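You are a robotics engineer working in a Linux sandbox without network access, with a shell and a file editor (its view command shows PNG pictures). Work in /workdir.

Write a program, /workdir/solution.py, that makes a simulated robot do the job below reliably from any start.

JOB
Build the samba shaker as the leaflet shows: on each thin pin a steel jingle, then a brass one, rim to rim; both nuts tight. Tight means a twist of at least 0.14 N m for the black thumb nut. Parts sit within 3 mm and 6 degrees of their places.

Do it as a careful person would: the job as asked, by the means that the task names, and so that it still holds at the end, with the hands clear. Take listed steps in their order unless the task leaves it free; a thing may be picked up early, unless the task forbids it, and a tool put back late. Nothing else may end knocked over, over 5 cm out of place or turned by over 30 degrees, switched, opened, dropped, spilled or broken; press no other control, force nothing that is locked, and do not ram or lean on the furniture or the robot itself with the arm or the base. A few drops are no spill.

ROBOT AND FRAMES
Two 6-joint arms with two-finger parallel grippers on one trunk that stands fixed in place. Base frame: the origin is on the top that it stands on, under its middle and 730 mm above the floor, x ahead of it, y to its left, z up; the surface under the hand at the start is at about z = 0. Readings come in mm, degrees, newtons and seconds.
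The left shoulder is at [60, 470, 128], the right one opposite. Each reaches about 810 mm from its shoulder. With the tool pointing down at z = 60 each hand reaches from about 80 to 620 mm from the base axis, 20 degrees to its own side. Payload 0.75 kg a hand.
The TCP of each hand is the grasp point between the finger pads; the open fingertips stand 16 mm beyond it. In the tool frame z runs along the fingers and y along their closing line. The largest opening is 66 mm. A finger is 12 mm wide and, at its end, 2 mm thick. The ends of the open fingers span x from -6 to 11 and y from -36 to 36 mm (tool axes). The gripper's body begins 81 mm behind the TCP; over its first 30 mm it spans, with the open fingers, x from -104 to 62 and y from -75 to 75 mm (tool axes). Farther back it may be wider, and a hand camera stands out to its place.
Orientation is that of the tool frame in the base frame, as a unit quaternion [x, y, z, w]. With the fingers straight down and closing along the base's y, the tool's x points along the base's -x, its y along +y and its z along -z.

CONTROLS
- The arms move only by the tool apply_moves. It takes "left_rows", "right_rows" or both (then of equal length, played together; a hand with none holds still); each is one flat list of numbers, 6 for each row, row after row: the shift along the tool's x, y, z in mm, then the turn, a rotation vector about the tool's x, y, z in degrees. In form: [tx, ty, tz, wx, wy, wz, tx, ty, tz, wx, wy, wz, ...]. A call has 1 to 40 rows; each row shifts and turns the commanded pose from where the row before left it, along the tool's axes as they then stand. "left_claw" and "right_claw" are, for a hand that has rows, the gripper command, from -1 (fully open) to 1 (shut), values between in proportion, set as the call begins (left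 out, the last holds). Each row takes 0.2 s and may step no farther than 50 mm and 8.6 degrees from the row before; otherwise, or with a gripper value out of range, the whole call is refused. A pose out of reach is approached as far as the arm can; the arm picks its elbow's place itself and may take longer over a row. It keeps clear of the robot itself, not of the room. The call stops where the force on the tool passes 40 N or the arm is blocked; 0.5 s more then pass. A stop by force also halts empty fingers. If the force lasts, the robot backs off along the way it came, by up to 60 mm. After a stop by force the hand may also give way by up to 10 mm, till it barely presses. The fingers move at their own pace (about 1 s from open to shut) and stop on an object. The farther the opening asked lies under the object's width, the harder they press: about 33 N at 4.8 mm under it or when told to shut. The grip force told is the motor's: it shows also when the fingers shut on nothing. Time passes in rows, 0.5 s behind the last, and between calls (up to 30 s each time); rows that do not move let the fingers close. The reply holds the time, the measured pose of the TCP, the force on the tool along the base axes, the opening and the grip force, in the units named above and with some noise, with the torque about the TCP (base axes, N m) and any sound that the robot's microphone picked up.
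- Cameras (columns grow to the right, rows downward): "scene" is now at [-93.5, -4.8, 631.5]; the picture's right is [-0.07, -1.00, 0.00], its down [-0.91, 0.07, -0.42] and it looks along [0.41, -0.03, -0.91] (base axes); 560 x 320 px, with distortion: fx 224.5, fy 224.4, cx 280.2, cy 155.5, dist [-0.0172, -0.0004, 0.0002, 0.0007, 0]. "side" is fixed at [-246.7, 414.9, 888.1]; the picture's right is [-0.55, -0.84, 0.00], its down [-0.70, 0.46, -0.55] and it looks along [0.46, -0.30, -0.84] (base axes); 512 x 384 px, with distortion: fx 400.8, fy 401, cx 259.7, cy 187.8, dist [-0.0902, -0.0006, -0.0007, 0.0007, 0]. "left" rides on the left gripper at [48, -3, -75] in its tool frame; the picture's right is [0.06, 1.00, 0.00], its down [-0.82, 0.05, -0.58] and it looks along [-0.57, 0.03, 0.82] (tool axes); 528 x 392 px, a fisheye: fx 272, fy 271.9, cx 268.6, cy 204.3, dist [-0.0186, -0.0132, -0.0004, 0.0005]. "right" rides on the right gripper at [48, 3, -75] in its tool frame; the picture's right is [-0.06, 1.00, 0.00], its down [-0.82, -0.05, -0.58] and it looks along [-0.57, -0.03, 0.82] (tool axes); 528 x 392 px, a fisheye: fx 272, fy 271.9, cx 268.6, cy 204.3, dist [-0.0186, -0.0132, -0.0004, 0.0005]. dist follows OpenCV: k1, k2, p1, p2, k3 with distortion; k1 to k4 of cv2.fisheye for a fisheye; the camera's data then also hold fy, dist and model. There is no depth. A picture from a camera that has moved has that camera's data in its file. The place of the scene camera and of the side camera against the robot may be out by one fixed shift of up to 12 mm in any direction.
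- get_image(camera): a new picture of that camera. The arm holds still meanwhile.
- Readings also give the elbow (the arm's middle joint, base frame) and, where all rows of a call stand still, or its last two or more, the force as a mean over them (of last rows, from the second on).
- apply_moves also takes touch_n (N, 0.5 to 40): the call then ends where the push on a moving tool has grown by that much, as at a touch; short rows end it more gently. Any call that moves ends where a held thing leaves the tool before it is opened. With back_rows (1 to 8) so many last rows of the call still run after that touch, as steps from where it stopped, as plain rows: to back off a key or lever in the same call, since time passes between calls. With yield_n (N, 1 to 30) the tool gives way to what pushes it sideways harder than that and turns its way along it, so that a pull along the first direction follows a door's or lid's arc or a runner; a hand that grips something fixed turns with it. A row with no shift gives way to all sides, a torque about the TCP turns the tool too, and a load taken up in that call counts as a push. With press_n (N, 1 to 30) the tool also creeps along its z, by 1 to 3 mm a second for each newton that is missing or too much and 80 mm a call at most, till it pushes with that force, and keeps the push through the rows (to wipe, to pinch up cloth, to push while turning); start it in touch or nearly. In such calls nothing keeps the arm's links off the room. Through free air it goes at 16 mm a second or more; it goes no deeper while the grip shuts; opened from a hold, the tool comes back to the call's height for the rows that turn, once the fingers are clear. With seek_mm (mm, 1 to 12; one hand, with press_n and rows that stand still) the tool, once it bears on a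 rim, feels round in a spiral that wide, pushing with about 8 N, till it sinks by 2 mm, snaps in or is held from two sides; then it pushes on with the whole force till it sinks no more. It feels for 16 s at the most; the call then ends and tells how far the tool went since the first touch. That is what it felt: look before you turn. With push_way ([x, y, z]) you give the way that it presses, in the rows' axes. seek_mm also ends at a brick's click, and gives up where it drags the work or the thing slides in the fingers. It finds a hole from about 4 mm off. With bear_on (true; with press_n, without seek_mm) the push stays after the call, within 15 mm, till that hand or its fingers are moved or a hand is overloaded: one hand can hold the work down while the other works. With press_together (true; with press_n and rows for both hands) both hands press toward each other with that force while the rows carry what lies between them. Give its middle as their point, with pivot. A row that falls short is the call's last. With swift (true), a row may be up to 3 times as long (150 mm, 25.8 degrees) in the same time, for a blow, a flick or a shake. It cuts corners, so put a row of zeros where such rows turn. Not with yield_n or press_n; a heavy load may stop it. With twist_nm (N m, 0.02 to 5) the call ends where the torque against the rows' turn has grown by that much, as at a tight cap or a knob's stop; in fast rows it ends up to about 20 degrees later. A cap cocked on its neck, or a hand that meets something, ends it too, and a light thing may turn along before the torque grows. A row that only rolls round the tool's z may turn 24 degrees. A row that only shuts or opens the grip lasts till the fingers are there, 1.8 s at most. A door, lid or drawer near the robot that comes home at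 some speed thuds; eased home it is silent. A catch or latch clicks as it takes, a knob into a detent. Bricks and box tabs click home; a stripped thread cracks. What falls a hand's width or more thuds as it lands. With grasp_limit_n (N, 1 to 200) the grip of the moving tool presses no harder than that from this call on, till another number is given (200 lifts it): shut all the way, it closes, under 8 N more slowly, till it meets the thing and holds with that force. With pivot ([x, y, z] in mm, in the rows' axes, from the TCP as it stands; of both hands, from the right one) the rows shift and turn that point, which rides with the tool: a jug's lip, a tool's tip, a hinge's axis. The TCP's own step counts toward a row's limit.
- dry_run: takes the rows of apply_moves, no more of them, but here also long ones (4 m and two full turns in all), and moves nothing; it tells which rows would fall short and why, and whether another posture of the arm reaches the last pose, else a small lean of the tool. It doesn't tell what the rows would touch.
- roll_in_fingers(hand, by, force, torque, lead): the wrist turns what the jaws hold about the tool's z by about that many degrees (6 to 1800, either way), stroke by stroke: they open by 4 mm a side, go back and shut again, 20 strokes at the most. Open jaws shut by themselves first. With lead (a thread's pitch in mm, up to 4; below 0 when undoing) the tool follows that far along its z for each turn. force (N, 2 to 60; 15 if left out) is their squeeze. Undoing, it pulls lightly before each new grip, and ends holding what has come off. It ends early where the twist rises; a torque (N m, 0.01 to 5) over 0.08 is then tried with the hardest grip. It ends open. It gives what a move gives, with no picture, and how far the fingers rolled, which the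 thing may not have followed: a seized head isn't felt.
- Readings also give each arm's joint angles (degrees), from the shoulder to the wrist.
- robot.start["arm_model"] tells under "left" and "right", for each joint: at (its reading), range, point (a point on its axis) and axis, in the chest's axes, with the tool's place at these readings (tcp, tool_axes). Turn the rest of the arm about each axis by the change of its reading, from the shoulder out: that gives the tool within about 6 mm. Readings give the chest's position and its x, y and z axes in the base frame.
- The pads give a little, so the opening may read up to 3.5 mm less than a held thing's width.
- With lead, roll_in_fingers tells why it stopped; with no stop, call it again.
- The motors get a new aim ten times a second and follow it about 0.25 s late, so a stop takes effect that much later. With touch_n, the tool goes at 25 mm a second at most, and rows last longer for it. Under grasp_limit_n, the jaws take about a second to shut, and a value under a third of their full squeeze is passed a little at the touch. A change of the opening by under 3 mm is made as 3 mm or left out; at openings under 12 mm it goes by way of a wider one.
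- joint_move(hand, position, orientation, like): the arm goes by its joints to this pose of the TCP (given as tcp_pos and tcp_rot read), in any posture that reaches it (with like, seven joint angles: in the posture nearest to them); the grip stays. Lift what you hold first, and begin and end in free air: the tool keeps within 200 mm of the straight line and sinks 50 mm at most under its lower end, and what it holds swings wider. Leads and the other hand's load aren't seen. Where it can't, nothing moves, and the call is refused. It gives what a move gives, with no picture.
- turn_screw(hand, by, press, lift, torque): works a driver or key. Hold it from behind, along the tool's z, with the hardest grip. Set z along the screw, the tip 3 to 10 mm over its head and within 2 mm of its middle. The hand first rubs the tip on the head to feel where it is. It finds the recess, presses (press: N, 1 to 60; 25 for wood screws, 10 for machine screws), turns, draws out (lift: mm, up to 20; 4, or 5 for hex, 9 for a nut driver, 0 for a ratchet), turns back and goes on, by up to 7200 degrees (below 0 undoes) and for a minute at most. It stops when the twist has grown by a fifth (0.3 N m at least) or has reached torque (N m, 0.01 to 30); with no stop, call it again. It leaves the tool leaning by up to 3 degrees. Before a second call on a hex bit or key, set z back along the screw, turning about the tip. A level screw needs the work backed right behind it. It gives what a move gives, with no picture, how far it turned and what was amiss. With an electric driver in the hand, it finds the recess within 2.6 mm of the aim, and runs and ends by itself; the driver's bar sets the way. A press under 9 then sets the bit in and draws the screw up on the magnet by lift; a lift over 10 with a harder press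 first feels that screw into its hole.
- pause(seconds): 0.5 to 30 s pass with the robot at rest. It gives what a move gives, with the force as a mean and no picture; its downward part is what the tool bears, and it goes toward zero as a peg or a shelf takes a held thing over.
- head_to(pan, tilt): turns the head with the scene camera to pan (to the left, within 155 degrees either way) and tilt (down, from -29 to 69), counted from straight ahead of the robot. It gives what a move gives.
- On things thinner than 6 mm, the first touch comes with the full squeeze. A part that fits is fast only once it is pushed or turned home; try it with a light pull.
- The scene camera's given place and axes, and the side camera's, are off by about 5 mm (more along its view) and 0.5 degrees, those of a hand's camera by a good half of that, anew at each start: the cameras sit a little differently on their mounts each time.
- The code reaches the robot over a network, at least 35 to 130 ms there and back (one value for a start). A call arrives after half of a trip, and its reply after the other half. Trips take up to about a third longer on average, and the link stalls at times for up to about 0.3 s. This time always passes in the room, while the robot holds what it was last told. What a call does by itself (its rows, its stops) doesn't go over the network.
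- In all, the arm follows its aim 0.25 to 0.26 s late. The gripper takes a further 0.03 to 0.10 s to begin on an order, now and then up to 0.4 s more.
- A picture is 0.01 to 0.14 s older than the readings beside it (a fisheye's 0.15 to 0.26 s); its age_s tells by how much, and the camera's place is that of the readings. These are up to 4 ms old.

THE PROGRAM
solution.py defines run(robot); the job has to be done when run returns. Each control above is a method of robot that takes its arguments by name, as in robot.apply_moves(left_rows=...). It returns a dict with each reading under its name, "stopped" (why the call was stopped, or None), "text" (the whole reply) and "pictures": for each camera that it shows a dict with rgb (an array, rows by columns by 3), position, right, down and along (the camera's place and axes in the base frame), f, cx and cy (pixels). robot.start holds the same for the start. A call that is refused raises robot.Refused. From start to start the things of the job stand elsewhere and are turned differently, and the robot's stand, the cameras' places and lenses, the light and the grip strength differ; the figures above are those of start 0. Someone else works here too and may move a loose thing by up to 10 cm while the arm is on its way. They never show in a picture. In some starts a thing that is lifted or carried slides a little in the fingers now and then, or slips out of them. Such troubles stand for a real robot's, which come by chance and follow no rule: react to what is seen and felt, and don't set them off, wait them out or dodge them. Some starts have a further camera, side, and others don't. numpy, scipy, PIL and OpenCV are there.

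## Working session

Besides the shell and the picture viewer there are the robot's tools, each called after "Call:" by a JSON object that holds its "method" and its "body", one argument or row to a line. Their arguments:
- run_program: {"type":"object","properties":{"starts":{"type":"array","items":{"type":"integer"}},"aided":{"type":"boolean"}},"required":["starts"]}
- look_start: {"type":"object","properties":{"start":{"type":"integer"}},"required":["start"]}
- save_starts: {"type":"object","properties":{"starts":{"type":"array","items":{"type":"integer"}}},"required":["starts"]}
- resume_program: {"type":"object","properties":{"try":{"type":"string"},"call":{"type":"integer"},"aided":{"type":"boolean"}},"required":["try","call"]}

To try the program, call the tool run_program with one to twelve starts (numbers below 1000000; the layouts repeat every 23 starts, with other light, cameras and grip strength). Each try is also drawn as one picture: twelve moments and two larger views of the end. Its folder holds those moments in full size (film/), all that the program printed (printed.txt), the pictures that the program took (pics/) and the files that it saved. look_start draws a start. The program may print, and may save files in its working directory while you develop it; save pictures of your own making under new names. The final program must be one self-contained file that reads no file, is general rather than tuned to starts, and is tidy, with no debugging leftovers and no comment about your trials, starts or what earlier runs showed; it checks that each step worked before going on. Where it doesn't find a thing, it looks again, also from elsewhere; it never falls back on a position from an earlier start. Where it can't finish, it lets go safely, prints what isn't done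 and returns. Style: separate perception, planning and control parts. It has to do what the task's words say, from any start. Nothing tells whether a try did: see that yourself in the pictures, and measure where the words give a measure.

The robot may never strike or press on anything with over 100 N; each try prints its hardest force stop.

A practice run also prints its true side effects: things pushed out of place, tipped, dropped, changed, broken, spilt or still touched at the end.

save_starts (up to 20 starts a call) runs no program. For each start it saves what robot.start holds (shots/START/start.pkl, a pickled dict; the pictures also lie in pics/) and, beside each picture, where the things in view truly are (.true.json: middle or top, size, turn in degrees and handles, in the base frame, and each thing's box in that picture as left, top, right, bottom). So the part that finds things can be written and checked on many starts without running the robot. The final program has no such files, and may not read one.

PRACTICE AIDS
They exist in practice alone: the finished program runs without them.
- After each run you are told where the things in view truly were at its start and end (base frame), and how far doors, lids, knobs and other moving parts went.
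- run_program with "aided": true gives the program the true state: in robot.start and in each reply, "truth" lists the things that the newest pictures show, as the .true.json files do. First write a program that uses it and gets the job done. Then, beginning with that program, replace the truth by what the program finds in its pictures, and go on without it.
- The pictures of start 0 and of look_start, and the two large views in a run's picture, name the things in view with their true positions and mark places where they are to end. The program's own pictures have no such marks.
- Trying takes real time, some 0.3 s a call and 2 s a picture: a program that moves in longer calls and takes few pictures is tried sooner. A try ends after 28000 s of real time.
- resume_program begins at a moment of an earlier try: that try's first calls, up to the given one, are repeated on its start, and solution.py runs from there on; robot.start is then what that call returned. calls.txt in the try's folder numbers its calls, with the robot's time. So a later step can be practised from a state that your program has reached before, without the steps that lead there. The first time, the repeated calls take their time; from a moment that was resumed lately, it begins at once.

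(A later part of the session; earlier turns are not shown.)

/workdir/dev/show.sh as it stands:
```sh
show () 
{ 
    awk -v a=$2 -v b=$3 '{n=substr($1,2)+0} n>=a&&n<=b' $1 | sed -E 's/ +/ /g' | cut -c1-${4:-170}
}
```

```bash
cd /workdir; cat src/f_arm.py
```

```text
# ======================================================================================
# CONTROL: one arm, moved in its true pose with the joints' friction made up for
# ======================================================================================


class Mishap(Exception):
    """Something went otherwise than planned; the step can be tried again."""


class Unfinished(Exception):
    """A step of the job that can't be done."""


class Friction:
    """How far the command has to lead each joint, learnt as the arm moves.

    The lead is a sum of four terms: an offset, the sag under the load, and the play on the side to which
    the joint moves, without and with load. A joint that is to stay is held in the middle of its play."""

    GUESS = np.radians([[0, 0, 0.28, 0], [0.3, -1.5, 0.12, 0.65], [0.1, -0.8, 0.35, 0.35],
                        [0, 0, 0.15, 0], [-0.05, 0, 0.18, 0], [0, 0, 0.3, 0]])
    SIGMAS = np.radians([[0.15, 0, 0.1, 0], [0.3, 0.3, 0.1, 0.15], [0.3, 0.5, 0.12, 0.15],
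                         [0.1, 0, 0.04, 0], [0.1, 0, 0.04, 0], [0.15, 0, 0.1, 0]])
    SCATTER = np.radians([0.08, 0.15, 0.2, 0.12, 0.15, 0.1])

    def __init__(self, chain):
        self.chain, self.values = chain, self.GUESS.copy()
        self.covariance = np.array([np.diag(sigmas ** 2) for sigmas in self.SIGMAS])

    def _terms(self, joints, ways):
        loads = self.chain.load(joints)
        return np.c_[np.ones(6), loads, ways, ways * abs(loads)]

    def lead(self, joints, ways=np.zeros(6)):
        return (self._terms(joints, ways) * self.values).sum(1)

    def learn(self, command, joints, ways, last_step, moved):
        """Takes in where a move in free air has ended; a joint that stuck needs some more lead."""
        terms, miss = self._terms(joints, ways), command - joints - self.lead(joints, ways)
        miss = np.where(abs(moved) < 0.3 * abs(last_step), ways * np.maximum(miss * ways, self.SCATTER), miss)
        self.covariance[:, 0, 0] += (0.4 * self.SCATTER * abs(ways)) ** 2 + (0.004 * np.linalg.norm(moved[:3])) ** 2
        cross = np.einsum("jab,jb->ja", self.covariance, terms)
        noise = (self.SCATTER + 0.06 * abs(last_step)) ** 2
        gain = cross * (abs(ways) / ((cross * terms).sum(1) + noise))[:, None]
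        self.values += gain * np.clip(miss, -0.012, 0.012)[:, None]
        self.covariance -= gain[:, :, None] * cross[:, None]


class Arm:
    SHOULDER = np.eye(6)[1]

    def __init__(self, robot, side, estimate):
        self.robot, self.side, self.estimate = robot, side, estimate
        self.chain = Chain(estimate, robot.start, side)
        self.friction, self.eye = Friction(self.chain), None
        self.load, self.hold, self.first_hold, self.askew = None, None, None, False
        self.note(robot.start)
        self.lose_step()

    def note(self, reply):
        """Takes the readings of a reply."""
        def read(name):
            return reply[f"{self.side}_{name}"]

        self.reading = pose(read("tcp_pos"), Rotation.from_quat(read("tcp_rot")).as_matrix())
        self.joints = self.chain.reconcile(self.reading, np.radians(read("joint angles"))[Chain.JOINTS])
        self.opening, self.force, self.twist = read("grip_width"), np.array(read("contact_force")), read("moment")[2]
        return reply

    @property
    def tool(self):
        return self.chain.true_tool(self.joints)

    @property
    def load_pose(self):
        return self.tool @ self.hold

    def look(self):
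        """A view from the hand's camera, taken once the arm has come to rest."""
        self.note(self.robot.pause(seconds=0.5))
        data = self.robot.get_image(camera=self.side)["pictures"][self.side]
        if self.eye is None:
            self.eye = HandEye(self.estimate, self.chain, self.side, self.reading, data)
        view = self.eye.view(data, self.joints, self.opening)
        if self.load is None and self.opening > 30:
            self.eye.measure_fingers(view, self.opening)
        return view

    def send(self, rows, opening=None, **options):
        options[f"{self.side}_rows"] = [float(v) for row in rows for v in np.r_[row[:3], np.degrees(row[3:])]]
        if opening is not None:
            options[f"{self.side}_claw"] = float(np.clip(1 - opening / 33, -1, 1))
        try:
            reply = self.note(self.robot.apply_moves(**options))
        except self.robot.Refused as refusal:
            self.lose_step()
            raise Mishap(refusal) from None
        if f"{self.side} hand out of reach" in reply["text"]:
            self.lose_step()
            if np.any(rows):
                raise Mishap(f"the {self.side} arm has fallen short of its aim")
        return reply

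    def drive(self, postures, free=True, **options):
        """Moves through postures; `free` tells that nothing is touched on the way."""
        rows, start = [], self.joints
        for last, joints in zip([start] + postures, postures):
            ways = np.sign(joints - last) * (abs(joints - last) > 3e-4)
            command = joints + self.friction.lead(joints, ways)
            step = step_between(self.chain.forward(self.command), self.chain.forward(command))
            count = int(max(np.linalg.norm(step[:3]) / 45, np.linalg.norm(step[3:]) / 0.135)) + 1
            tools = [self.chain.forward(c) for c in np.linspace(self.command, command, count + 1)]
            rows += [step_between(a, b) for a, b in zip(tools, tools[1:])]
            self.command = command
        for first in range(0, len(rows), 40):
            reply = self.send(rows[first:first + 40], **options)
            if reply["stopped"]:
                self.lose_step()
                raise Mishap(reply["stopped"])
        if free and self.in_step:
            self.friction.learn(self.command, self.joints, ways, joints - last, self.joints - start)
        elif free:
            self.command = self.joints + self.friction.lead(self.joints, ways)

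    def lose_step(self):
        """Notes that the robot has changed the commanded pose by itself."""
        self.command, self.in_step = self.joints + self.friction.lead(self.joints), False

    def regain_step(self):
        """Sets the commanded pose anew, in free air."""
        if not self.in_step:
            self.lose_step()
            tool = self.chain.forward(self.command)
            try:
                self.note(self.robot.joint_move(
                    hand=self.side, position=[float(v) for v in tool[:3, 3]],
                    orientation=[float(v) for v in Rotation.from_matrix(tool[:3, :3]).as_quat()]))
                self.in_step = True
            except self.robot.Refused as refusal:
                print(f"The {self.side} arm goes on from where it stands: {refusal}")

    def line(self, goal, pace=25.0, **options):
        """Moves straight to a pose, by about `pace` mm a row."""
        start, joints, postures = self.tool, self.joints, []
        step = step_between(start, goal)
        count = int(max(np.linalg.norm(step[:3]) / pace, np.linalg.norm(step[3:]) / 0.1)) + 1
        for share in np.arange(1, count + 1) / count:
            joints = self.chain.solve(stepped(start, share * step), joints, self.chain.true_tool)
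            postures.append(joints)
        self.follow(postures, goal, **options)

    def follow(self, postures, goal, **options):
        if not self.chain.attains(postures[-1], goal):
            raise Mishap(f"the {self.side} arm doesn't reach that far")
        self.drive(postures, **options)

    def travel(self, room, goal, **options):
        """Rises clear of the things on the table and swings round to a pose."""
        self.rise()
        points = hand_points(self.opening)
        if self.load is not None:
            points = np.vstack([points, place(self.hold, self.load.kind.shape.vertices[::4])])
        self.follow(plan_route(self.chain, room, self.joints, goal, points), goal, **options)

    def rise(self):
        above = carry_pose(self.tool, self.load and self.load.kind, self.hold)
        if above[2, 3] > self.tool[2, 3] + 6:
            self.line(reined_in(self.chain, above))
        self.regain_step()

    def span(self):
        return np.linalg.norm((self.tool[:3, 3] - self.chain.shoulder)[:2])

    def poise(self, goal, height):
        """Moves to a place over a goal pose from which the shoulder alone lowers the tool into it."""
        joints = self.chain.solve(goal, self.joints, self.chain.true_tool)
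        self.line(self.chain.true_tool(joints - self.SHOULDER * height / self.span()), 12)

    def corrections(self, goal, point, aside, height, yaw):
        """Joint turns that bring a point of the tool to its place in a goal pose close by.

        The sticky elbow is spared, and so is each joint whose share of the miss is within its tolerance."""
        change = self.chain.aim_point(self.joints, point, goal) - self.joints
        span = self.span()
        return change * (abs(change) > (aside / span, height / span, 1, 1, aside / Chain.WRIST, yaw))

    def settle(self, goal, point, aside=0.4, height=np.inf, yaw=0.05, tries=7):
        """Works a point of the tool onto its place in a goal pose or, with no tolerance of height, over it."""
        for _ in range(tries):
            change = self.corrections(goal, point, aside, height, yaw)
            if not change.any():
                return True
            self.drive([self.joints + change])
        return False

    def dip(self, goal, point, depth, yaw=0.05, patience=1):
        """Lowers a point of the tool through its place in a goal pose and on by `depth`, unless it is held up
        for `patience` steps; each is so short that it presses with a few newtons only. Returns the depth reached."""
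        def reached():
            return place(goal, point)[2] - place(self.tool, point)[2]

        stride, stalls = max(3.0, self.span() ** 2 / 41000), 0
        for _ in range(16):
            before = reached()
            if before > depth or stalls == patience:
                break
            change = self.corrections(shifted(goal, -UP * max(0, before)), point, 0.7, np.inf, yaw)
            aim = self.joints + change + self.SHOULDER * (1 + stalls) * stride / self.span()
            self.drive([aim], free=False)
            stalls = stalls + 1 if reached() < before + 0.7 else 0
        return reached()

    def seek(self, width):
        """Feels round for the hole under a held part that bears on a pin, and pushes it home."""
        self.send([np.zeros(6)] * 2, press_n=4, seek_mm=width, push_way=[float(v) for v in -self.tool[2, :3]])
        self.lose_step()

    def roll(self, angle, pace=0.4, descent=0.0, **options):
        """Rolls the hand about its own axis, by at most `pace` a row; tells whether a twist stopped it."""
        count = int(abs(angle) / pace) + 1
        reply = self.send([np.r_[0, 0, descent, 0, 0, angle] / count] * count, **options)
        lower = self.chain.forward(self.command) @ pose(UP * descent)
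        self.command = self.chain.solve(lower, self.command) + angle * self.chain.roll
        if reply["stopped"]:
            self.lose_step()
            if "torque" not in reply["stopped"]:
                raise Mishap(reply["stopped"])
        return bool(reply["stopped"])

    def grips(self, width):
        """Whether the shut fingers stand apart as they do on a thing of that width."""
        return abs(self.opening - width + 1.5) < 3.5

    def set_opening(self, opening, **options):
        self.send([np.zeros(6)], opening, **options)
```

```bash
cd /workdir; . dev/show.sh; show runs/024_start0/log.txt 171 204 200; echo; show runs/024_start0/log.txt 378 428 200
```

```text
[171] look left z 105 peg 0.91 | rai 0.88 [ 0.6 -1.2 0.8]
[171] IDENT steel jingle True [330.7 289.2 34.4] lean 0 | 0.70@3 0.43@177 0.26@76 | truth [335, 289, 35] tilt 0 yaw -89
[171] PLAN t=303 steel jingle at -40 mm along the frame cost 3.2 left tilt 0 from [330.7 289.2 30.9] head 165 180 to [159.6 -9.2 12. ] 
[174] look left z 103 peg 0.64 | rai 0.98 [-0.6 -0. 0.5] | fra 0.60 [ 0.1 -0.6 -0. ]
[174] measure ste 0.64 [ 1.1 -0.2 -0.8]
[177] look left z 62 peg 0.64 | rai 1.00 [-0.7 0.1 -0. ]
[177] measure ste 0.69 [0.2 0. 0.5]
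[179] settle True 1 [ 0.7 -0.2 0.4] rot [-0.3 -0.4 0.2]
[180] opening 0 -> 44.2
[183] look left z 104 hold 0.58/0.67 [ 4. -0. 15.4] tilt [-0.4 0.3] peg 0.65 | fra 0.58 [-0.2 -0.5 0.3]
[186] look left z 99 hold 0.51/0.55 [ 4. -0. 15.4] tilt [-0.4 0.3] peg 0.94 | fra 0.75 [-1. -0.5 0.4]
[190] look left z 73 hold 0.59/0.68 [ 4. -0. 15.4] tilt [-0.4 0.3] peg 1.00 | rai!!! 0.88 [-0.6 0.2 1.2] | fra 0.97 [-0.2 -0.5 -0.1]
[192] settle True 2 [-0.1 -1.2 8.1] rot [-1. 0. -0.]
[193] dip [ 0. -2. 7.7] rot [-1.1 0. 0. ] F [-2. 8.7 7. ]
[193] PECK steel jingle False gap 45.7
[196] look left z 73 hold 0.62/0.69 [ 4. 0.3 16. ] tilt [-0.9 0.2] peg 1.00 | rai!!! 0.88 [-0.4 0.2 1.1] | fra 0.97 [ 0. -0.6 -0.2]
[203] settle False 7 [ 0.6 -1.9 7.4] rot [-0.6 -0.4 0.2]
[204] dip [ 0.4 -1. 7.2] rot [-0.1 -0.3 0.2] F [-0.4 5.9 7.4]
[204] PECK steel jingle False gap 45.2

[378] look left z 105 peg 0.79 
[378] IDENT steel jingle True [410.2 279.4 3.5] lean 0 | 0.88@1 0.54@135 0.53@179 | truth [415, 279, 4] tilt 0 yaw -7
[378] PLAN t=565 steel jingle at -40 mm along the frame cost 2.7 left tilt 0 from [410.2 279.4 0. ] head 300 180 to [156.3 -4.8 12. ] 
[381] look left z 104 peg 0.91 | rai!!! 0.72 [-4.2 -0.6 0. ]
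[381] measure ste 0.94 [-0.1 0.1 -0.2]
[384] look left z 31 peg 0.97 
[384] measure ste 0.86 [-0.4 0.2 0.7]
[385] settle True 0 [ 0.2 -0. 0.7] rot [ 0.1 0.1 -0.3]
[386] opening 0 -> 44.2
[389] look left z 103 hold 0.84/0.84 [ 3.6 0.1 17.8] tilt [ 0.6 -0.2] peg 0.91 | rai!!! 0.77 [-4.6 -0.6 0. ]
[392] look left z 102 hold 0.71/0.70 [ 2.6 0.4 18.2] tilt [-0.4 0.9] peg 0.87 | fra 0.78 [-0.9 -1. 0.4]
[396] look left z 76 hold 0.54/0.58 [ 3.6 -0. 18.1] tilt [0.2 0.1] peg 1.00 | rai!!! 0.88 [-0.2 0.2 1.1] | fra 0.96 [ 0.3 -0.7 -0.1]
[397] settle True 1 [ 0.1 -1. 6.9] rot [-1.8 -1.1 0.5]
[401] dip [-0.6 1.1 -9.7] rot [-0.1 -0.8 0.4] F [-2. 1.9 1.3]
[402] push [-0.5 -0.6 4.2] F [-0.7 1.9 7.9]
[404] look left z 37 hold 0.28/0.42 [ 3.6 -0. 18.1] tilt [0.2 0.1] peg 0.97 | rai 1.00 [-0.5 0.2 0.4] | fra 0.98 [-0.1 -0.8 -0. ]
[404] PECK steel jingle True gap 6.4
[405] opening 54 -> 54.1
[408] look left z 103 peg 0.98 | rai!!! 0.89 [-0.2 0.1 0.7] | fra 0.99 [-0.2 -0.5 -0.2]
[408] inspect 0.83 [ 0.3 -0.4 3.1 -2.4 4. -0. ]
[408] PLAN t=605 steel jingle at +40 mm along the frame cost 3.3 left tilt 0 from [157.6 -31.1 17.2] head 195 180 to [154.3 73.6 12. ] 
[411] look left z 104 peg 0.98 | rai!!! 0.88 [-0.3 0.2 1. ] | fra 0.98 [ 0.3 -0.4 0.2]
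[411] measure ste!!! 0.39 [ 0.6 -3.2 -3.1]
[411] ! Trying again: the steel jingle is not where it was
[412] opening 66 -> 65.9
[414] overview missing ['steel jingle']
[415] overview missing ['steel jingle']
[416] opening 66 -> 65.9
[419] look right z 105 peg 0.88 | rai 0.97 [0.2 0.2 0.6]
[422] look right z 106 peg 0.95 | rai 0.88 [-0.3 -0.2 0.6]
[425] look right z 106 peg!!! 0.47 | peg 0.84 | rai 0.94 [-0. -0.4 0.2] | fra 0.67 [ 1.6 1.1 -1.1]
[428] look right z 107 peg 0.83 | peg 0.86 | rai 0.51 [ 0.1 -0. 0.5] | fra 0.93 [-0.3 -0.1 0.4]
[428] IDENT steel jingle False [ 392.6 -162.3 0. ] lean 14 | 0.28@118 0.24@84 0.22@50 | truth [160, -63, 16] tilt 0 yaw -59
```

```bash
cd /workdir; for s in 3 8 9 10 12; do echo == $s; grep -E "IDENT|REACH|STOPPED|SLID|askew|Trying|Giving| via " runs/024_start$s/log.txt | sed -E 's/ +/ /g; s/mm along the frame//; s/Trying again: //' | cut -c1-175; done | head -150
```

```text
== 3
[50] ! DROP steel jingle at [381.7 194. 85.7]
[68] IDENT steel jingle True [390.3 187.2 10.7] lean 19 | 0.85@19 0.59@165 0.51@161 | truth [395, 187, 10] tilt 19 yaw -112
[114] ! DROP steel jingle at [339.4 140.6 84.7]
[132] IDENT steel jingle True [337.6 139.3 3.5] lean 0 | 0.82@1 0.53@177 0.52@129 | truth [343, 141, 4] tilt 0 yaw -76
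[179] ! DROP steel jingle at [397.1 197.8 86.7]
[197] IDENT steel jingle False [403.9 168.9 0. ] lean 7 | 0.56@157 0.30@170 0.21@58 | truth [412, 188, 11] tilt 22 yaw -121
[211] IDENT steel jingle False [48.7 -4.6 0. ] lean 7 | 0.35@51 0.23@126 0.18@151 | truth [264, -40, 16] tilt 0 yaw -110
[225] IDENT steel jingle True [407.4 186.4 10.4] lean 22 | 0.78@22 0.55@157 0.29@90 | truth [412, 188, 11] tilt 22 yaw -121
[240] IDENT steel jingle True [387.8 147.9 7.2] lean 9 | 0.86@9 0.53@129 0.49@128 | truth [392, 149, 7] tilt 9 yaw -158
[333] ! DROP brass jingle at [ 298.3 -152.7 86.6]
[351] IDENT brass jingle True [ 312.8 -132.3 9.1] lean 12 | 0.84@11 0.53@168 0.32@140 | truth [316, -132, 10] tilt 15 yaw -62
[387] ! the brass jingle is not where it was
[404] IDENT brass jingle True [ 322.8 -159.8 21.2] lean 27 | 0.88@27 0.56@155 0.38@0 | truth [326, -160, 21] tilt 28 yaw -96
[419] ! DROP brass jingle at [271.3 -42.7 86.3]
[437] IDENT brass jingle True [303.3 -49.9 11.5] lean 155 | 0.87@155 0.63@28 0.59@21 | truth [306, -50, 11] tilt 156 yaw 149
[437] PLAN t=663 brass jingle at -40  cost 73.6 right tilt -120 from [304.8 -50. 14.6] head 150 180 to [261.3 -37.2 19. ] via [ 395. -425. 45.] lean 65
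[453] STOPPED apply_moves stopped in row 3 (right hand): the held thing left the tool; the commanded pose is now the measured one
[453] ! stopped in row 3 (right hand): the held thing left the tool; the commanded pose is now the measu
[473] IDENT brass jingle True [301.8 -42.8 3.5] lean 180 | 0.90@179 0.54@5 0.43@26 | truth [305, -43, 4] tilt 180 yaw 150
[473] PLAN t=736 brass jingle at -40  cost 84.8 right tilt 140 from [301.8 -42.8 7. ] head 210 0 to [254.1 -54.7 19. ] via [ 395. -425. 58.] lean 65
[515] IDENT brass jingle True [ 380.5 -390.5 3.5] lean 0 | 0.92@3 0.54@180 0.38@149 | truth [385, -391, 4] tilt 0 yaw -39
[562] ! DROP brass jingle at [ 386.5 -140.1 91.1]
[580] IDENT brass jingle True [ 420.9 -118.8 3.5] lean 180 | 0.85@179 0.58@126 0.47@1 | truth [424, -119, 4] tilt 180 yaw -151
[595] IDENT brass jingle True [ 399.4 -159.1 22.1] lean 27 | 0.85@27 0.47@155 0.38@166 | truth [403, -159, 21] tilt 28 yaw -96
[629] PLAN t=966 brass jingle at +95  cost 86.1 right tilt 145 from [ 420.9 -118.8 7. ] head 0 0 to [279.7 78. 19. ] via [ 395. -425. 58.] lean 65
[669] IDENT brass jingle True [ 381. -388. 3.5] lean 0 | 0.85@4 0.48@176 0.40@140 | truth [385, -389, 4] tilt 0 yaw 7
[715] ! DROP spacer at [299.3 156.2 81.6]
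[733] IDENT spacer True [340.8 167.4 8. ] lean 90 | 0.99@88 0.99@90 0.61@49 | truth [345, 169, 7] tilt 90 yaw 12
[733] PLAN t=1132 spacer at +0  cost 19.4 left tilt 55 from [337.7 182.1 8. ] head 0 285 to [260.6 -17.4 12. ] via [420. 425. 0.] lean 0
[777] IDENT spacer True [418.3 424.5 15. ] lean 0 | 1.00@0 1.00@180 0.26@94 | truth [422, 426, 15] tilt 0 yaw 27
[822] ! DROP spacer at [ 275.5 -217.5 144.4]
[840] IDENT spacer True [ 252.8 -231.7 8. ] lean 90 | 0.85@91 0.84@89 0.61@123 | truth [256, -231, 7] tilt 90 yaw 47
[840] PLAN t=1303 spacer at -135  cost 41.9 right tilt 55 from [ 263.6 -242.1 8. ] head 15 300 to [ 235.4 -148.6 12. ] via [ 395. -425. 0.] lean 0
[884] IDENT spacer True [ 395.4 -426. 15. ] lean 0 | 0.99@0 0.98@179 0.40@32 | truth [399, -427, 15] tilt 0 yaw -51
[935] ! DROP spacer at [302.2 110.3 85.3]
[953] IDENT spacer True [346.4 148.8 8. ] lean 90 | 1.00@89 1.00@90 0.52@40 | truth [350, 150, 7] tilt 90 yaw 27
[953] PLAN t=1476 spacer at +135  cost 18.0 left tilt 55 from [339.7 162.1 8. ] head 0 285 to [285.1 116.6 12. ] via [420. 425. 0.] lean 0
[987] IDENT spacer True [464.5 447.5 8. ] lean 90 | 0.98@91 0.97@89 0.49@45 | truth [468, 449, 7] tilt 90 yaw 106
[987] PLAN t=1542 spacer at +135  cost 17.8 left tilt 50 from [450. 443.5 8. ] head 0 255 to [285.1 116.6 12. ] via [420. 425. 0.] lean 0
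[1005] SLID 0.73 0.94
[1033] IDENT spacer True [412.1 429.3 15. ] lean 0 | 1.00@0 1.00@180 0.28@90 | 
[1085] ! DROP rail at [208. -3.8 81.4]
[1103] IDENT rail True [202.1 -44.5 5. ] lean 0 | 0.63@0 | truth [212, -4, 5] tilt 0 yaw 81
[1103] ! Giving up: no rail can be brought to its place
== 8
[65] PLAN t=113 steel jingle at -40  cost 5.2 left tilt 0 from [346.2 160. 24. ] head 300 180 to [ 242.3 -164.9 12. ] via [120. -25. 0.] lean 0
[81] ! DROP steel jingle at [304.6 98.1 89.7]
[99] IDENT steel jingle True [299.2 94.3 3.5] lean 0 | 0.88@3 0.56@131 0.53@136 | truth [301, 97, 4] tilt 0 yaw -72
[293] SLID 0.69 0.91
[352] ! the spacer is not where it was
[370] IDENT spacer True [ 256. -425.3 15. ] lean 0 | 0.88@1 0.88@179 0.31@116 | truth [259, -425, 15] tilt 0 yaw 11
[385] ! DROP spacer at [ 278.9 -210.2 84.4]
[403] IDENT spacer True [ 289.6 -174.3 8. ] lean 90 | 0.99@91 0.99@89 0.61@63 | truth [292, -172, 7] tilt 90 yaw -159
[403] PLAN t=574 spacer at +0  cost 22.8 right tilt -45 from [ 284.4 -160.2 8. ] head 165 345 to [ 241.1 -126.2 12. ] via [ 370. -200. 0.] lean 0
[445] IDENT spacer True [ 370.2 -200.4 15. ] lean 0 | 1.00@0 1.00@180 0.30@90 | truth [373, -199, 15] tilt 180 yaw -106
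[486] PLAN t=687 spacer at -135  cost 4.5 left tilt 0 from [209.1 224.9 0. ] head 300 180 to [ 251.4 -260.7 12. ] via [120. 0. 0.] lean 0
[502] ! DROP spacer at [156.4 41.1 88.3]
[520] IDENT spacer True [136.6 -47.4 8. ] lean 90 | 1.00@89 1.00@90 0.54@140 | truth [138, -46, 7] tilt 90 yaw 160
[520] PLAN t=762 spacer at -135  cost 21.5 left tilt -45 from [131.5 -61.5 8. ] head 180 270 to [ 252.2 -261.5 12. ] via [145. 0. 0.] lean 0
[563] IDENT spacer True [145. -0.7 15. ] lean 0 | 0.99@0 0.99@180 0.41@106 | truth [146, 1, 15] tilt 0 yaw -108
[613] ! DROP spacer at [536.4 83.4 85.6]
[631] IDENT spacer True [661.5 65.7 8. ] lean 90 | 1.00@93 1.00@86 0.73@56 | truth [663, 70, 7] tilt 90 yaw -108
[631] PLAN t=936 spacer at +135  cost 30.1 left tilt 140 from [647.2 70.4 8. ] head 345 0 to [230.3 7.1 12. ] via [470. 425. 8.] lean 90
[672] IDENT spacer True [474.3 412. 8. ] lean 90 | 1.00@89 1.00@91 0.60@136 | truth [475, 415, 7] tilt 90 yaw -171
[672] PLAN t=1003 spacer at +135  cost 18.8 left tilt 50 from [471.8 426.8 8. ] head 0 270 to [230.5 6.9 12. ] via [470. 400. 0.] lean 0
[711] IDENT spacer True [469.2 397.7 15. ] lean 0 | 1.00@0 1.00@180 0.28@95 | truth [470, 401, 15] tilt 0 yaw -106
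[803] ! DROP thumb nut at [ 251.5 -256.3 86.1]
[821] IDENT thumb nut True [ 422.7 -268.4 9.5] lean 180 | 0.98@2 0.95@180 0.78@152 | truth [425, -266, 10] tilt 180 yaw 136
[821] PLAN t=1215 thumb nut at -135  cost 28.0 right tilt 140 from [ 422.7 -268.4 19. ] head 285 0 to [ 251.5 -260.7 57.4] via [ 70. -150. 11.] lean 90
[859] IDENT thumb nut True [ 79.1 -147.3 10.9] lean 90 | 0.91@90 0.67@5 0.66@158 | truth [81, -145, 11] tilt 90 yaw 105
[859] PLAN t=1297 thumb nut at -135  cost 22.8 right tilt -40 from [ 69.9 -149.7 10.9] head 180 330 to [ 251.5 -260.9 57.4] via [ 95. -150. 0.] lean 0
[896] IDENT thumb nut True [ 95.3 -150.5 9.5] lean 0 | 0.96@2 0.86@171 0.74@54 | truth [97, -149, 10] tilt 0 yaw 18
[1029] ! DROP thumb nut at [297.6 -47.4 85.5]
[1047] IDENT thumb nut True [260.1 -43.6 9.5] lean 180 | 0.60@9 0.59@172 0.58@28 | truth [262, -42, 10] tilt 180 yaw 10
[1047] PLAN t=1648 thumb nut at +135  cost 32.7 right tilt -130 from [260.1 -43.6 19. ] head 270 180 to [225.6 7.6 57.4] via [ 70. -150. 11.] lean 90
[1050] ! the thumb nut is not where it was
[1067] IDENT thumb nut True [260.4 -43.6 9.5] lean 180 | 0.55@20 0.53@145 0.52@46 | truth [262, -42, 10] tilt 180 yaw 10
[1067] PLAN t=1702 thumb nut at +135  cost 35.8 right tilt 140 from [260.4 -43.6 19. ] head 150 0 to [225.4 7.8 57.4] via [ 70. -150. 11.] lean 90
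[1070] ! the thumb nut is not where it was
[1087] IDENT thumb nut True [260.2 -43.5 9.5] lean 180 | 0.58@46 0.57@19 0.53@166 | truth [262, -42, 10] tilt 180 yaw 10
[1087] PLAN t=1756 thumb nut at +135  cost 36.4 right tilt -130 from [260.2 -43.5 19. ] head 300 180 to [225.4 7.7 57.4] via [ 70. -150. 11.] lean 90
[1090] ! the thumb nut is not where it was
[1107] IDENT thumb nut True [260.1 -43. 9.5] lean 180 | 0.58@22 0.56@45 0.54@144 | truth [262, -42, 10] tilt 180 yaw 10
[1107] PLAN t=1807 thumb nut at +135  cost 43.9 right tilt -130 from [260.1 -43. 19. ] head 285 180 to [225.5 7.9 57.4] via [ 70. -150. 11.] lean 90
[1110] ! the thumb nut is not where it was
[1127] IDENT thumb nut True [260.4 -43.4 9.5] lean 180 | 0.53@44 0.52@9 0.50@149 | truth [262, -42, 10] tilt 180 yaw 10
[1127] PLAN t=1858 thumb nut at +135  cost 41.9 right tilt 140 from [260.4 -43.4 19. ] head 150 0 to [225.5 7.7 57.4] via [ 70. -150. 11.] lean 90
[1130] ! the thumb nut is not where it was
[1147] IDENT thumb nut True [260.4 -43.6 9.5] lean 180 | 0.57@21 0.54@139 0.54@152 | truth [262, -42, 10] tilt 180 yaw 10
[1147] PLAN t=1910 thumb nut at +135  cost 49.1 right tilt -130 from [260.4 -43.6 19. ] head 285 180 to [225.5 7.7 57.4] via [ 70. -150. 11.] lean 90
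[1150] ! the thumb nut is not where it was
[1167] IDENT thumb nut True [260.5 -43.6 9.5] lean 180 | 0.56@8 0.54@156 0.52@150 | truth [262, -42, 10] tilt 180 yaw 10
[1167] PLAN t=1960 thumb nut at +135  cost 48.4 right tilt 140 from [260.5 -43.6 19. ] head 90 0 to [225.5 8. 57.4] via [ 70. -150. 11.] lean 90
[1170] ! the thumb nut is not where it was
[1187] IDENT thumb nut True [260.2 -43.1 9.5] lean 180 | 0.55@45 0.55@10 0.53@148 | truth [262, -42, 10] tilt 180 yaw 10
[1187] PLAN t=2011 thumb nut at +135  cost 53.9 right tilt 140 from [260.2 -43.1 19. ] head 165 0 to [225.6 7.9 57.4] via [ 70. -150. 11.] lean 90
[1190] ! the thumb nut is not where it was
[1207] IDENT thumb nut True [260.4 -43.3 9.5] lean 180 | 0.58@12 0.56@52 0.52@166 | truth [262, -42, 10] tilt 180 yaw 10
[1207] PLAN t=2066 thumb nut at +135  cost 44.2 left tilt -130 from [260.4 -43.3 19. ] head 330 180 to [225.6 7.9 57.4] via [470. 425. 11.] lean 90
[1247] IDENT thumb nut True [469.8 414.5 10.9] lean 90 | 0.97@90 0.64@54 0.64@160 | truth [471, 417, 11] tilt 90 yaw -169
[1247] PLAN t=2148 thumb nut at +135  cost 18.7 left tilt 50 from [468.1 423.8 10.9] head 0 270 to [225.7 7.8 57.4] via [470. 400. 0.] lean 0
[1253] ! the thumb nut is not where it was
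[1271] IDENT thumb nut True [469.8 414.5 10.9] lean 90 | 0.97@90 0.66@54 0.64@3 | truth [471, 417, 11] tilt 90 yaw -169
[1271] PLAN t=2196 thumb nut at +135  cost 19.1 left tilt -40 from [468.1 423.9 10.9] head 180 255 to [225.5 8. 57.4] via [470. 400. 0.] lean 0
[1308] IDENT thumb nut True [468.5 400. 9.5] lean 0 | 1.00@3 0.93@174 0.68@54 | truth [470, 403, 10] tilt 0 yaw 10
== 9
[33] PLAN t=74 steel jingle at -95  cost 5.1 left tilt 0 from [341.1 242.6 24. ] head 150 195 to [ 262.8 -192.3 12. ] via [170. 0. 0.] lean 0
[72] IDENT steel jingle True [171.4 -0.6 3.5] lean 0 | 0.78@2 0.53@175 0.43@126 | truth [173, -2, 4] tilt 0 yaw -134
[127] ! DROP steel jingle at [306.1 -96.2 86.7]
[145] IDENT steel jingle True [326.2 -69.1 3.5] lean 0 | 0.90@2 0.57@135 0.56@37 | truth [329, -70, 4] tilt 0 yaw 145
[198] ! DROP steel jingle at [356.5 47.8 86.2]
[216] IDENT steel jingle True [358.5 50.6 3.5] lean 0 | 0.87@1 0.56@178 0.55@134 | truth [361, 49, 4] tilt 0 yaw -74
[262] ! DROP steel jingle at [257. -8.5 84.4]
[280] IDENT steel jingle True [209.6 -31.8 3.5] lean 180 | 0.66@173 0.47@5 0.37@65 | truth [211, -33, 4] tilt 180 yaw -49
[280] PLAN t=474 steel jingle at +95  cost 84.8 right tilt 140 from [209.6 -31.8 7. ] head 270 0 to [262.7 -3.9 12. ] via [ 70. -150. 58.] lean 65
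[296] askew 0.00 0.00
[296] ! the steel jingle sits askew in the fingers
[330] IDENT steel jingle True [ 69.7 -149.4 3.5] lean 0 | 0.45@3 0.44@175 0.40@62 | 
[395] ! DROP brass jingle at [ 350.2 -351.3 90.7]
[413] IDENT brass jingle True [ 320.8 -345.8 3.5] lean 0 | 0.90@2 0.54@177 0.34@140 | truth [323, -348, 4] tilt 0 yaw -97
[460] ! DROP brass jingle at [ 348.4 -238.4 88.8]
[478] IDENT brass jingle True [ 339.8 -239.3 3.5] lean 0 | 0.85@1 0.51@177 0.38@153 | truth [342, -240, 4] tilt 0 yaw -130
[526] ! DROP brass jingle at [ 435.5 -366.8 90.8]
[544] IDENT brass jingle True [ 414.5 -373.7 12.9] lean 0 | 0.74@0 0.43@149 0.39@169 | truth [417, -375, 14] tilt 0 yaw -109
[559] IDENT brass jingle True [ 459.2 -378.9 26.6] lean 36 | 0.56@36 0.41@144 0.27@162 | truth [462, -380, 28] tilt 41 yaw -109
[597] ! Giving up: no brass jingle can be brought to its place
== 10
[52] SLID 0.55 0.77
[120] ! DROP steel jingle at [338.5 204. 85.7]
[138] IDENT steel jingle True [341.5 205.2 22.4] lean 36 | 0.76@36 0.46@144 0.42@134 | truth [340, 203, 24] tilt 33 yaw -141
[223] ! DROP brass jingle at [ 434.1 -245.8 88.5]
[241] IDENT brass jingle True [ 491.2 -194.2 3.5] lean 180 | 0.94@178 0.59@0 0.57@153 | truth [488, -199, 4] tilt 180 yaw -9
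[241] PLAN t=345 brass jingle at -95  cost 85.0 right tilt 140 from [ 491.2 -194.2 7. ] head 255 0 to [231.7 6.4 19. ] via [ 170. -175. 58.] lean 65
[280] IDENT brass jingle True [ 133.4 -171.4 3.5] lean 0 | 0.82@0 0.51@179 0.31@143 | truth [130, -172, 4] tilt 0 yaw -73
[327] ! DROP brass jingle at [321. -13. 86.1]
[345] IDENT brass jingle True [307. -15.8 8.8] lean 11 | 0.66@11 0.29@166 0.26@116 | truth [305, -19, 9] tilt 14 yaw -76
[349] ! the brass jingle is not where it was
[366] IDENT brass jingle True [307.1 -15.9 8.6] lean 11 | 0.65@11 0.26@168 0.24@75 | truth [305, -19, 9] tilt 14 yaw -76
[369] ! the brass jingle is not where it was
[386] IDENT brass jingle True [307.3 -16. 8.7] lean 12 | 0.66@12 0.35@112 0.27@167 | truth [305, -19, 9] tilt 14 yaw -76
[390] ! the brass jingle is not where it was
[407] IDENT brass jingle True [307.3 -16. 8.7] lean 12 | 0.64@12 0.36@107 0.27@172 | truth [305, -19, 9] tilt 14 yaw -76
[410] ! the brass jingle is not where it was
[427] IDENT brass jingle True [307.4 -15.9 8.5] lean 11 | 0.65@11 0.38@116 0.25@171 | truth [305, -19, 9] tilt 14 yaw -76
[481] ! the frame is not where it was
[501] PLAN t=791 brass jingle at +95  cost 10.2 right tilt 0 from [ 523.4 -260. 19. ] head 0 345 to [213.2 196.4 19. ] via [120. -25. 0.] lean 0
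[538] IDENT brass jingle True [121.3 -24. 3.5] lean 0 | 0.84@3 0.52@176 0.52@135 | truth [118, -25, 4] tilt 0 yaw -10
[545] ! the brass jingle is not where it was
[563] IDENT brass jingle True [ 57.7 -88. 3.5] lean 0 | 0.85@0 0.57@180 0.36@131 | truth [54, -89, 4] tilt 0 yaw -8
```

```bash
cd /workdir; for s in 10 12; do echo == $s; grep -E "IDENT|REACH|STOPPED|SLID|askew|Trying|Giving| via " runs/024_start$s/log.txt | sed -E 's/ +/ /g; s/mm along the frame//; s/Trying again: //; s/ut of reach, approached as far as the arm can//' | cut -c1-175 | awk -v s=$s '{n=substr($1,2)+0} s!=10||n>=545'; done | head -120
```

```text
== 10
[545] ! the brass jingle is not where it was
[563] IDENT brass jingle True [ 57.7 -88. 3.5] lean 0 | 0.85@0 0.57@180 0.36@131 | truth [54, -89, 4] tilt 0 yaw -8
[567] ! the brass jingle is not where it was
[584] IDENT brass jingle True [ 57.9 -87.8 3.5] lean 0 | 0.85@3 0.57@180 0.36@111 | truth [54, -89, 4] tilt 0 yaw -8
[669] ! DROP spacer at [ 282.1 -112.6 86.4]
[687] IDENT spacer True [162.7 -80.1 8. ] lean 90 | 0.98@87 0.97@93 0.58@126 | truth [160, -82, 7] tilt 90 yaw -94
[687] PLAN t=1112 spacer at -135  cost 21.3 right tilt 55 from [147.8 -79.1 8. ] head 15 315 to [235.2 -33. 12. ] via [ 170. -175. 0.] lean 0
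[728] IDENT spacer True [ 172.1 -172.4 15. ] lean 0 | 1.00@1 1.00@179 0.30@143 | truth [169, -174, 15] tilt 0 yaw -40
[780] ! DROP spacer at [210.1 100.2 84.2]
[798] IDENT spacer True [174.4 89.5 8. ] lean 90 | 0.91@90 0.91@90 0.63@48 | truth [173, 88, 7] tilt 90 yaw 99
[798] PLAN t=1296 spacer at +135  cost 20.1 left tilt -45 from [189.1 92. 8. ] head 195 255 to [209. 235.3 12. ] via [420. 425. 0.] lean 0
[835] IDENT spacer True [418.9 424.7 15. ] lean 0 | 1.00@0 1.00@180 0.31@90 | truth [419, 423, 15] tilt 0 yaw 88
[919] ! DROP thumb nut at [ 327.7 -311.9 88.3]
[937] IDENT thumb nut True [ 79.1 -309.1 9.5] lean 180 | 0.97@0 0.89@176 0.57@54 | truth [74, -310, 10] tilt 180 yaw 65
[937] PLAN t=1497 thumb nut at -135  cost 26.3 right tilt 140 from [ 79.1 -309.1 19. ] head 315 0 to [236.5 -32.6 57.4] via [ 295. -250. 11.] lean 90
[975] IDENT thumb nut True [ 303. -255.3 10.9] lean 90 | 0.95@90 0.67@138 0.62@168 | truth [299, -258, 11] tilt 90 yaw -122
[975] PLAN t=1574 thumb nut at -135  cost 18.9 right tilt -40 from [ 295. -250.3 10.9] head 180 345 to [236.2 -32.6 57.4] via [ 120. -150. 0.] lean 0
[1012] IDENT thumb nut True [ 119.6 -150.3 9.5] lean 0 | 0.98@3 0.86@174 0.69@54 | truth [116, -151, 10] tilt 0 yaw 96
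[1188] PLAN t=1948 thumb nut at +135  cost 4.4 right tilt 0 from [ 437.9 -435.1 0. ] head 0 345 to [207.1 237.6 57.4] via [120. -25. 0.] lean 0
[1208] ! DROP thumb nut at [ 397.8 -249.1 86.2]
[1226] IDENT thumb nut False [ 121.7 -353.2 0. ] lean 12 | 0.30@128 0.28@79 0.28@97 | truth [117, -354, 11] tilt 90 yaw -115
[1239] IDENT thumb nut False [ 397.8 -249.1 86.2] lean 12 | | truth [228, -33, 61] tilt 0 yaw 160
[1283] IDENT thumb nut False [ 29.2 -42.5 0. ] lean 12 | 0.26@134 0.23@101 0.23@78 | truth [228, -33, 61] tilt 0 yaw 160
[1297] IDENT thumb nut False [475.2 693. 0. ] lean 12 | 0.16@90 0.14@88 0.13@90 | truth [228, -33, 61] tilt 0 yaw 160
[1315] IDENT thumb nut False [430.3 691.7 0. ] lean 12 | 0.15@90 0.14@62 0.14@92 | truth [228, -33, 61] tilt 0 yaw 160
[1328] IDENT thumb nut False [354.9 674.7 0. ] lean 12 | 0.15@90 0.14@97 0.12@180 | truth [228, -33, 61] tilt 0 yaw 160
[1346] IDENT thumb nut False [-19.1 -41.7 0. ] lean 12 | 0.15@173 0.15@90 0.15@98 | truth [228, -33, 61] tilt 0 yaw 160
[1352] PLAN t=2255 thumb nut at +135  cost 7.6 right tilt 0 from [ 120.5 -350.7 0. ] head 60 345 to [207.9 237.7 57.4] via [120. -25. 0.] lean 0
[1356] REACH [": row 3 (row 3: the arm would meet the robot's body; short by 6.0 mm and 0.0 degrees)"]
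[1356] ! the right arm has fallen short of its aim
[1361] PLAN t=2282 thumb nut at +135  cost 12.9 right tilt 19 from [ 120.1 -351.6 0. ] head 285 345 to [208.2 238.2 57.4] via [120. -25. 0.] lean 0
[1366] REACH ["t of reach, approached as far as the arm can: row 3 (row 3: the arm would meet the robot's body; short by 20.0 mm and 0.0 degrees)"]
[1366] ! the right arm has fallen short of its aim
[1372] PLAN t=2316 thumb nut at +135  cost 14.6 right tilt 0 from [ 120.3 -351.3 0. ] head 60 345 to [208.2 238.4 57.4] via [120. -25. 0.] lean 0
[1376] REACH [": row 3 (row 3: the arm would meet the robot's body; short by 4.0 mm and 0.0 degrees)"]
[1376] ! the right arm has fallen short of its aim
[1381] PLAN t=2344 thumb nut at +135  cost 18.9 right tilt 19 from [ 120.3 -351.4 0. ] head 285 345 to [208.2 238.3 57.4] via [120. -25. 0.] lean 0
[1385] ! the thumb nut is not where it was
[1403] IDENT thumb nut False [ 121.7 -353.4 0. ] lean 0 | 0.28@72 0.28@47 0.27@0 | truth [117, -354, 11] tilt 90 yaw -115
[1418] IDENT thumb nut False [ 62.2 181.3 0. ] lean 0 | | truth [228, -33, 61] tilt 0 yaw 160
[1460] IDENT thumb nut False [ 34.9 -38.8 0. ] lean 0 | 0.27@133 0.23@103 0.22@124 | truth [228, -33, 61] tilt 0 yaw 160
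[1472] PLAN t=2526 thumb nut at +135  cost 19.7 right tilt 0 from [ 120.5 -350.7 0. ] head 60 345 to [208. 237.9 57.4] via [120. -25. 0.] lean 0
[1476] REACH [": row 3 (row 3: the arm would meet the robot's body; short by 4.0 mm and 0.0 degrees)"]
[1476] ! the right arm has fallen short of its aim
[1481] PLAN t=2553 thumb nut at +135  cost 24.9 right tilt 19 from [ 120.3 -351.6 0. ] head 285 345 to [208.2 238.2 57.4] via [120. -25. 0.] lean 0
[1485] ! the thumb nut is not where it was
[1503] IDENT thumb nut False [ 121.8 -353.4 0. ] lean 0 | 0.32@47 0.27@81 0.27@103 | truth [117, -354, 11] tilt 90 yaw -115
[1518] IDENT thumb nut False [ 77.7 254.4 0. ] lean 0 | | truth [228, -33, 61] tilt 0 yaw 160
[1560] IDENT thumb nut False [ 48.7 -23.3 0. ] lean 0 | 0.17@54 0.15@90 0.14@38 | truth [228, -33, 61] tilt 0 yaw 160
[1574] IDENT thumb nut False [499.5 681.9 0. ] lean 0 | 0.15@100 0.15@94 0.14@95 | truth [228, -33, 61] tilt 0 yaw 160
[1592] IDENT thumb nut False [403.6 691. 0. ] lean 0 | 0.13@92 0.12@90 0.12@90 | truth [228, -33, 61] tilt 0 yaw 160
[1610] IDENT thumb nut False [ 18.5 -42.9 0. ] lean 0 | 0.27@30 0.24@138 0.24@82 | truth [228, -33, 61] tilt 0 yaw 160
[1623] IDENT thumb nut False [-11.2 -46.3 0. ] lean 0 | 0.17@69 0.16@90 0.16@168 | truth [228, -33, 61] tilt 0 yaw 160
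[1629] PLAN t=2852 thumb nut at +135  cost 25.7 right tilt 0 from [ 120.5 -350.7 0. ] head 60 345 to [207.9 237.9 57.4] via [120. -25. 0.] lean 0
[1633] REACH [": row 3 (row 3: the arm would meet the robot's body; short by 5.0 mm and 0.0 degrees)"]
[1633] ! the right arm has fallen short of its aim
[1638] PLAN t=2879 thumb nut at +135  cost 30.9 right tilt 19 from [ 120.5 -351.8 0. ] head 285 345 to [208.2 238.2 57.4] via [120. -25. 0.] lean 0
[1642] ! the thumb nut is not where it was
[1660] IDENT thumb nut False [ 121.7 -353.5 0. ] lean 0 | 0.29@75 0.27@99 0.26@41 | truth [117, -354, 11] tilt 90 yaw -115
[1663] REACH [" of reach, approached as far as the arm can: row 37 (row 37: the arm would meet the robot's body; short by 4.0 mm and 0.0 degrees)"]
[1663] ! the left arm has fallen short of its aim
[1681] IDENT thumb nut False [ 121.7 -353.5 0. ] lean 0 | 0.28@96 0.27@0 0.27@105 | truth [117, -354, 11] tilt 90 yaw -115
[1696] IDENT thumb nut False [ 90.2 312.6 0. ] lean 0 | 0.29@61 0.27@145 0.23@90 | truth [228, -33, 61] tilt 0 yaw 160
[1738] IDENT thumb nut False [ 37.5 -36.3 0. ] lean 0 | 0.25@135 0.23@107 0.22@90 | truth [228, -33, 61] tilt 0 yaw 160
[1755] IDENT thumb nut False [448.6 679.1 0. ] lean 0 | 0.16@70 0.16@88 0.15@90 | truth [228, -33, 61] tilt 0 yaw 160
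[1766] PLAN t=3150 thumb nut at +135  cost 31.8 right tilt 0 from [ 120.4 -350.8 0. ] head 60 345 to [207.8 237.9 57.4] via [120. -25. 0.] lean 0
[1772] ! the thumb nut is not where it was
[1790] IDENT thumb nut False [ 121.7 -353.5 0. ] lean 0 | 0.28@52 0.27@93 0.26@140 | truth [117, -354, 11] tilt 90 yaw -115
[1805] IDENT thumb nut False [ 62. 181.4 0. ] lean 0 | | truth [228, -33, 61] tilt 0 yaw 160
[1821] IDENT thumb nut False [409.4 663.4 0. ] lean 0 | 0.13@91 0.13@89 0.13@97 | truth [228, -33, 61] tilt 0 yaw 160
[1860] IDENT thumb nut False [ 41.4 -31.8 0. ] lean 0 | 0.25@143 0.23@108 0.22@66 | truth [228, -33, 61] tilt 0 yaw 160
[1879] IDENT thumb nut False [ -6.1 -45.6 0. ] lean 0 | 0.18@98 0.16@172 0.16@64 | truth [228, -33, 61] tilt 0 yaw 160
[1885] PLAN t=3363 thumb nut at +135  cost 36.9 right tilt 19 from [ 120.4 -351. 0. ] head 285 345 to [207.9 238.1 57.4] via [120. -25. 0.] lean 0
[1889] ! the thumb nut is not where it was
[1907] IDENT thumb nut False [ 121.7 -353.5 0. ] lean 0 | 0.30@37 0.29@64 0.28@54 | truth [117, -354, 11] tilt 90 yaw -115
[1922] IDENT thumb nut False [ 62.3 181.3 0. ] lean 0 | | truth [228, -33, 61] tilt 0 yaw 160
[1944] IDENT thumb nut False [29.4 36.3 0. ] lean 0 | 0.24@97 0.24@140 0.24@128 | truth [228, -33, 61] tilt 0 yaw 160
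[1977] IDENT thumb nut False [ 39.1 -33.1 0. ] lean 0 | 0.24@141 0.24@113 0.23@65 | truth [228, -33, 61] tilt 0 yaw 160
[1996] IDENT thumb nut False [ -2. -45.5 0. ] lean 0 | 0.17@112 0.16@173 0.16@90 | truth [228, -33, 61] tilt 0 yaw 160
[2001] PLAN t=3580 thumb nut at +135  cost 38.1 right tilt 0 from [ 120.4 -351. 0. ] head 60 345 to [207.8 238. 57.4] via [120. -25. 0.] lean 0
[2005] REACH [": row 2 (row 2: the arm would meet the robot's body; short by 5.0 mm and 0.0 degrees)"]
[2005] ! the right arm has fallen short of its aim
[2010] PLAN t=3605 thumb nut at +135  cost 42.9 right tilt 19 from [ 120.2 -351.5 0. ] head 285 345 to [208.1 238.2 57.4] via [120. -25. 0.] lean 0
[2015] REACH ["t of reach, approached as far as the arm can: row 3 (row 3: the arm would meet the robot's body; short by 20.0 mm and 0.0 degrees)"]
[2015] ! the right arm has fallen short of its aim
[2015] ! Giving up: the thumb nut at +135  could not be fitted
== 12
[81] ! DROP steel jingle at [398.6 83.6 86.8]
[99] IDENT steel jingle True [398.9 83.6 13.2] lean 0 | 0.87@3 0.57@178 0.53@133 | truth [401, 86, 14] tilt 0 yaw -170
[178] ! DROP steel jingle at [426.2 165.5 86.4]
[196] IDENT steel jingle True [451.8 147.1 3.7] lean 173 | 0.59@173 0.53@44 0.45@3 | truth [453, 150, 4] tilt 180 yaw -126
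[196] PLAN t=292 steel jingle at +95  cost 86.6 left tilt 145 from [451.4 147.3 7.2] head 285 0 to [312.5 94.3 12. ] via [170. 175. 58.] lean 65
[211] askew 0.00 0.03
[211] ! the steel jingle sits askew in the fingers
[240] IDENT steel jingle True [ 94.3 149.2 3.5] lean 0 | 0.50@0 0.50@177 0.46@47 | 
[303] ! DROP brass jingle at [ 410.3 -273.7 91.8]
[321] IDENT brass jingle True [ 409.7 -277.6 24.4] lean 27 | 0.74@27 0.63@162 0.46@0 | truth [413, -275, 24] tilt 28 yaw -103
[439] ! DROP brass jingle at [388.8 28. 86.9]
[457] IDENT brass jingle True [380.2 22.9 11. ] lean 17 | 0.70@17 0.42@165 0.37@88 | truth [383, 26, 11] tilt 21 yaw -101
[506] ! DROP spacer at [ 240.4 -282.6 83. ]
[524] IDENT spacer True [ 365.6 -364.2 8. ] lean 90 | 0.91@95 0.89@85 0.57@141 | truth [369, -363, 7] tilt 90 yaw -111
[524] PLAN t=751 spacer at +0  cost 21.2 right tilt 55 from [ 351.6 -358.8 8. ] head 15 0 to [313. 0.2 12. ] via [ 145. -150. 0.] lean 0
[542] SLID 0.75 1.00
[569] IDENT spacer True [ 146.4 -148.7 15. ] lean 0 | 1.00@0 1.00@180 0.30@88 | truth [149, -147, 15] tilt 0 yaw 11
[617] ! DROP spacer at [215.4 18.2 85.7]
[635] IDENT spacer True [201.8 158.3 8. ] lean 90 | 1.00@88 1.00@92 0.55@125 | truth [203, 160, 7] tilt 90 yaw -136
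[635] PLAN t=916 spacer at -135  cost 18.0 left tilt -40 from [212.2 147.5 8. ] head 180 195 to [ 310.8 -135.2 12. ] via [145. 75. 0.] lean 0
[677] IDENT spacer True [144.4 74. 15. ] lean 0 | 0.99@0 0.99@180 0.31@72 | truth [147, 75, 15] tilt 180 yaw -143
[765] ! DROP rail at [358.1 -8.9 79.9]
[784] IDENT rail True [360.1 8.9 5. ] lean 0 | 0.59@1 | truth [363, -7, 5] tilt 0 yaw -87
[814] STOPPED apply_moves stopped in row 2 (left hand): it sank and bears again, or is held from two sides; the commanded pose is now the measured one
[837] ! DROP thumb nut at [ 399.9 -360.3 83.5]
[855] IDENT thumb nut True [ 410.3 -413.7 9.5] lean 180 | 0.99@3 0.98@180 0.70@54 | 
[855] PLAN t=1231 thumb nut at -135  cost 26.9 right tilt 140 from [ 410.3 -413.7 19. ] head 315 0 to [ 307.2 -132.9 57.4] via [ 95. -150. 11.] lean 90
[894] IDENT thumb nut True [ 103.6 -147.8 10.9] lean 90 | 0.94@87 0.63@132 0.60@173 | truth [106, -146, 11] tilt 90 yaw 100
[894] PLAN t=1314 thumb nut at -135  cost 18.0 right tilt 50 from [ 94.3 -149.4 10.9] head 0 0 to [ 307.2 -132.5 57.4] via [ 120. -150. 0.] lean 0
[933] IDENT thumb nut True [ 120.1 -148.4 9.5] lean 0 | 0.96@0 0.85@175 0.77@28 | truth [122, -147, 10] tilt 0 yaw 131
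[1052] PLAN t=1611 thumb nut at +135  cost 8.6 right tilt 19 from [ 584.1 -217. 0. ] head 90 0 to [304.3 136.4 57.4] via [120. 150. 0.] lean 0
[1075] ! DROP thumb nut at [422.9 1.3 80.8]
```

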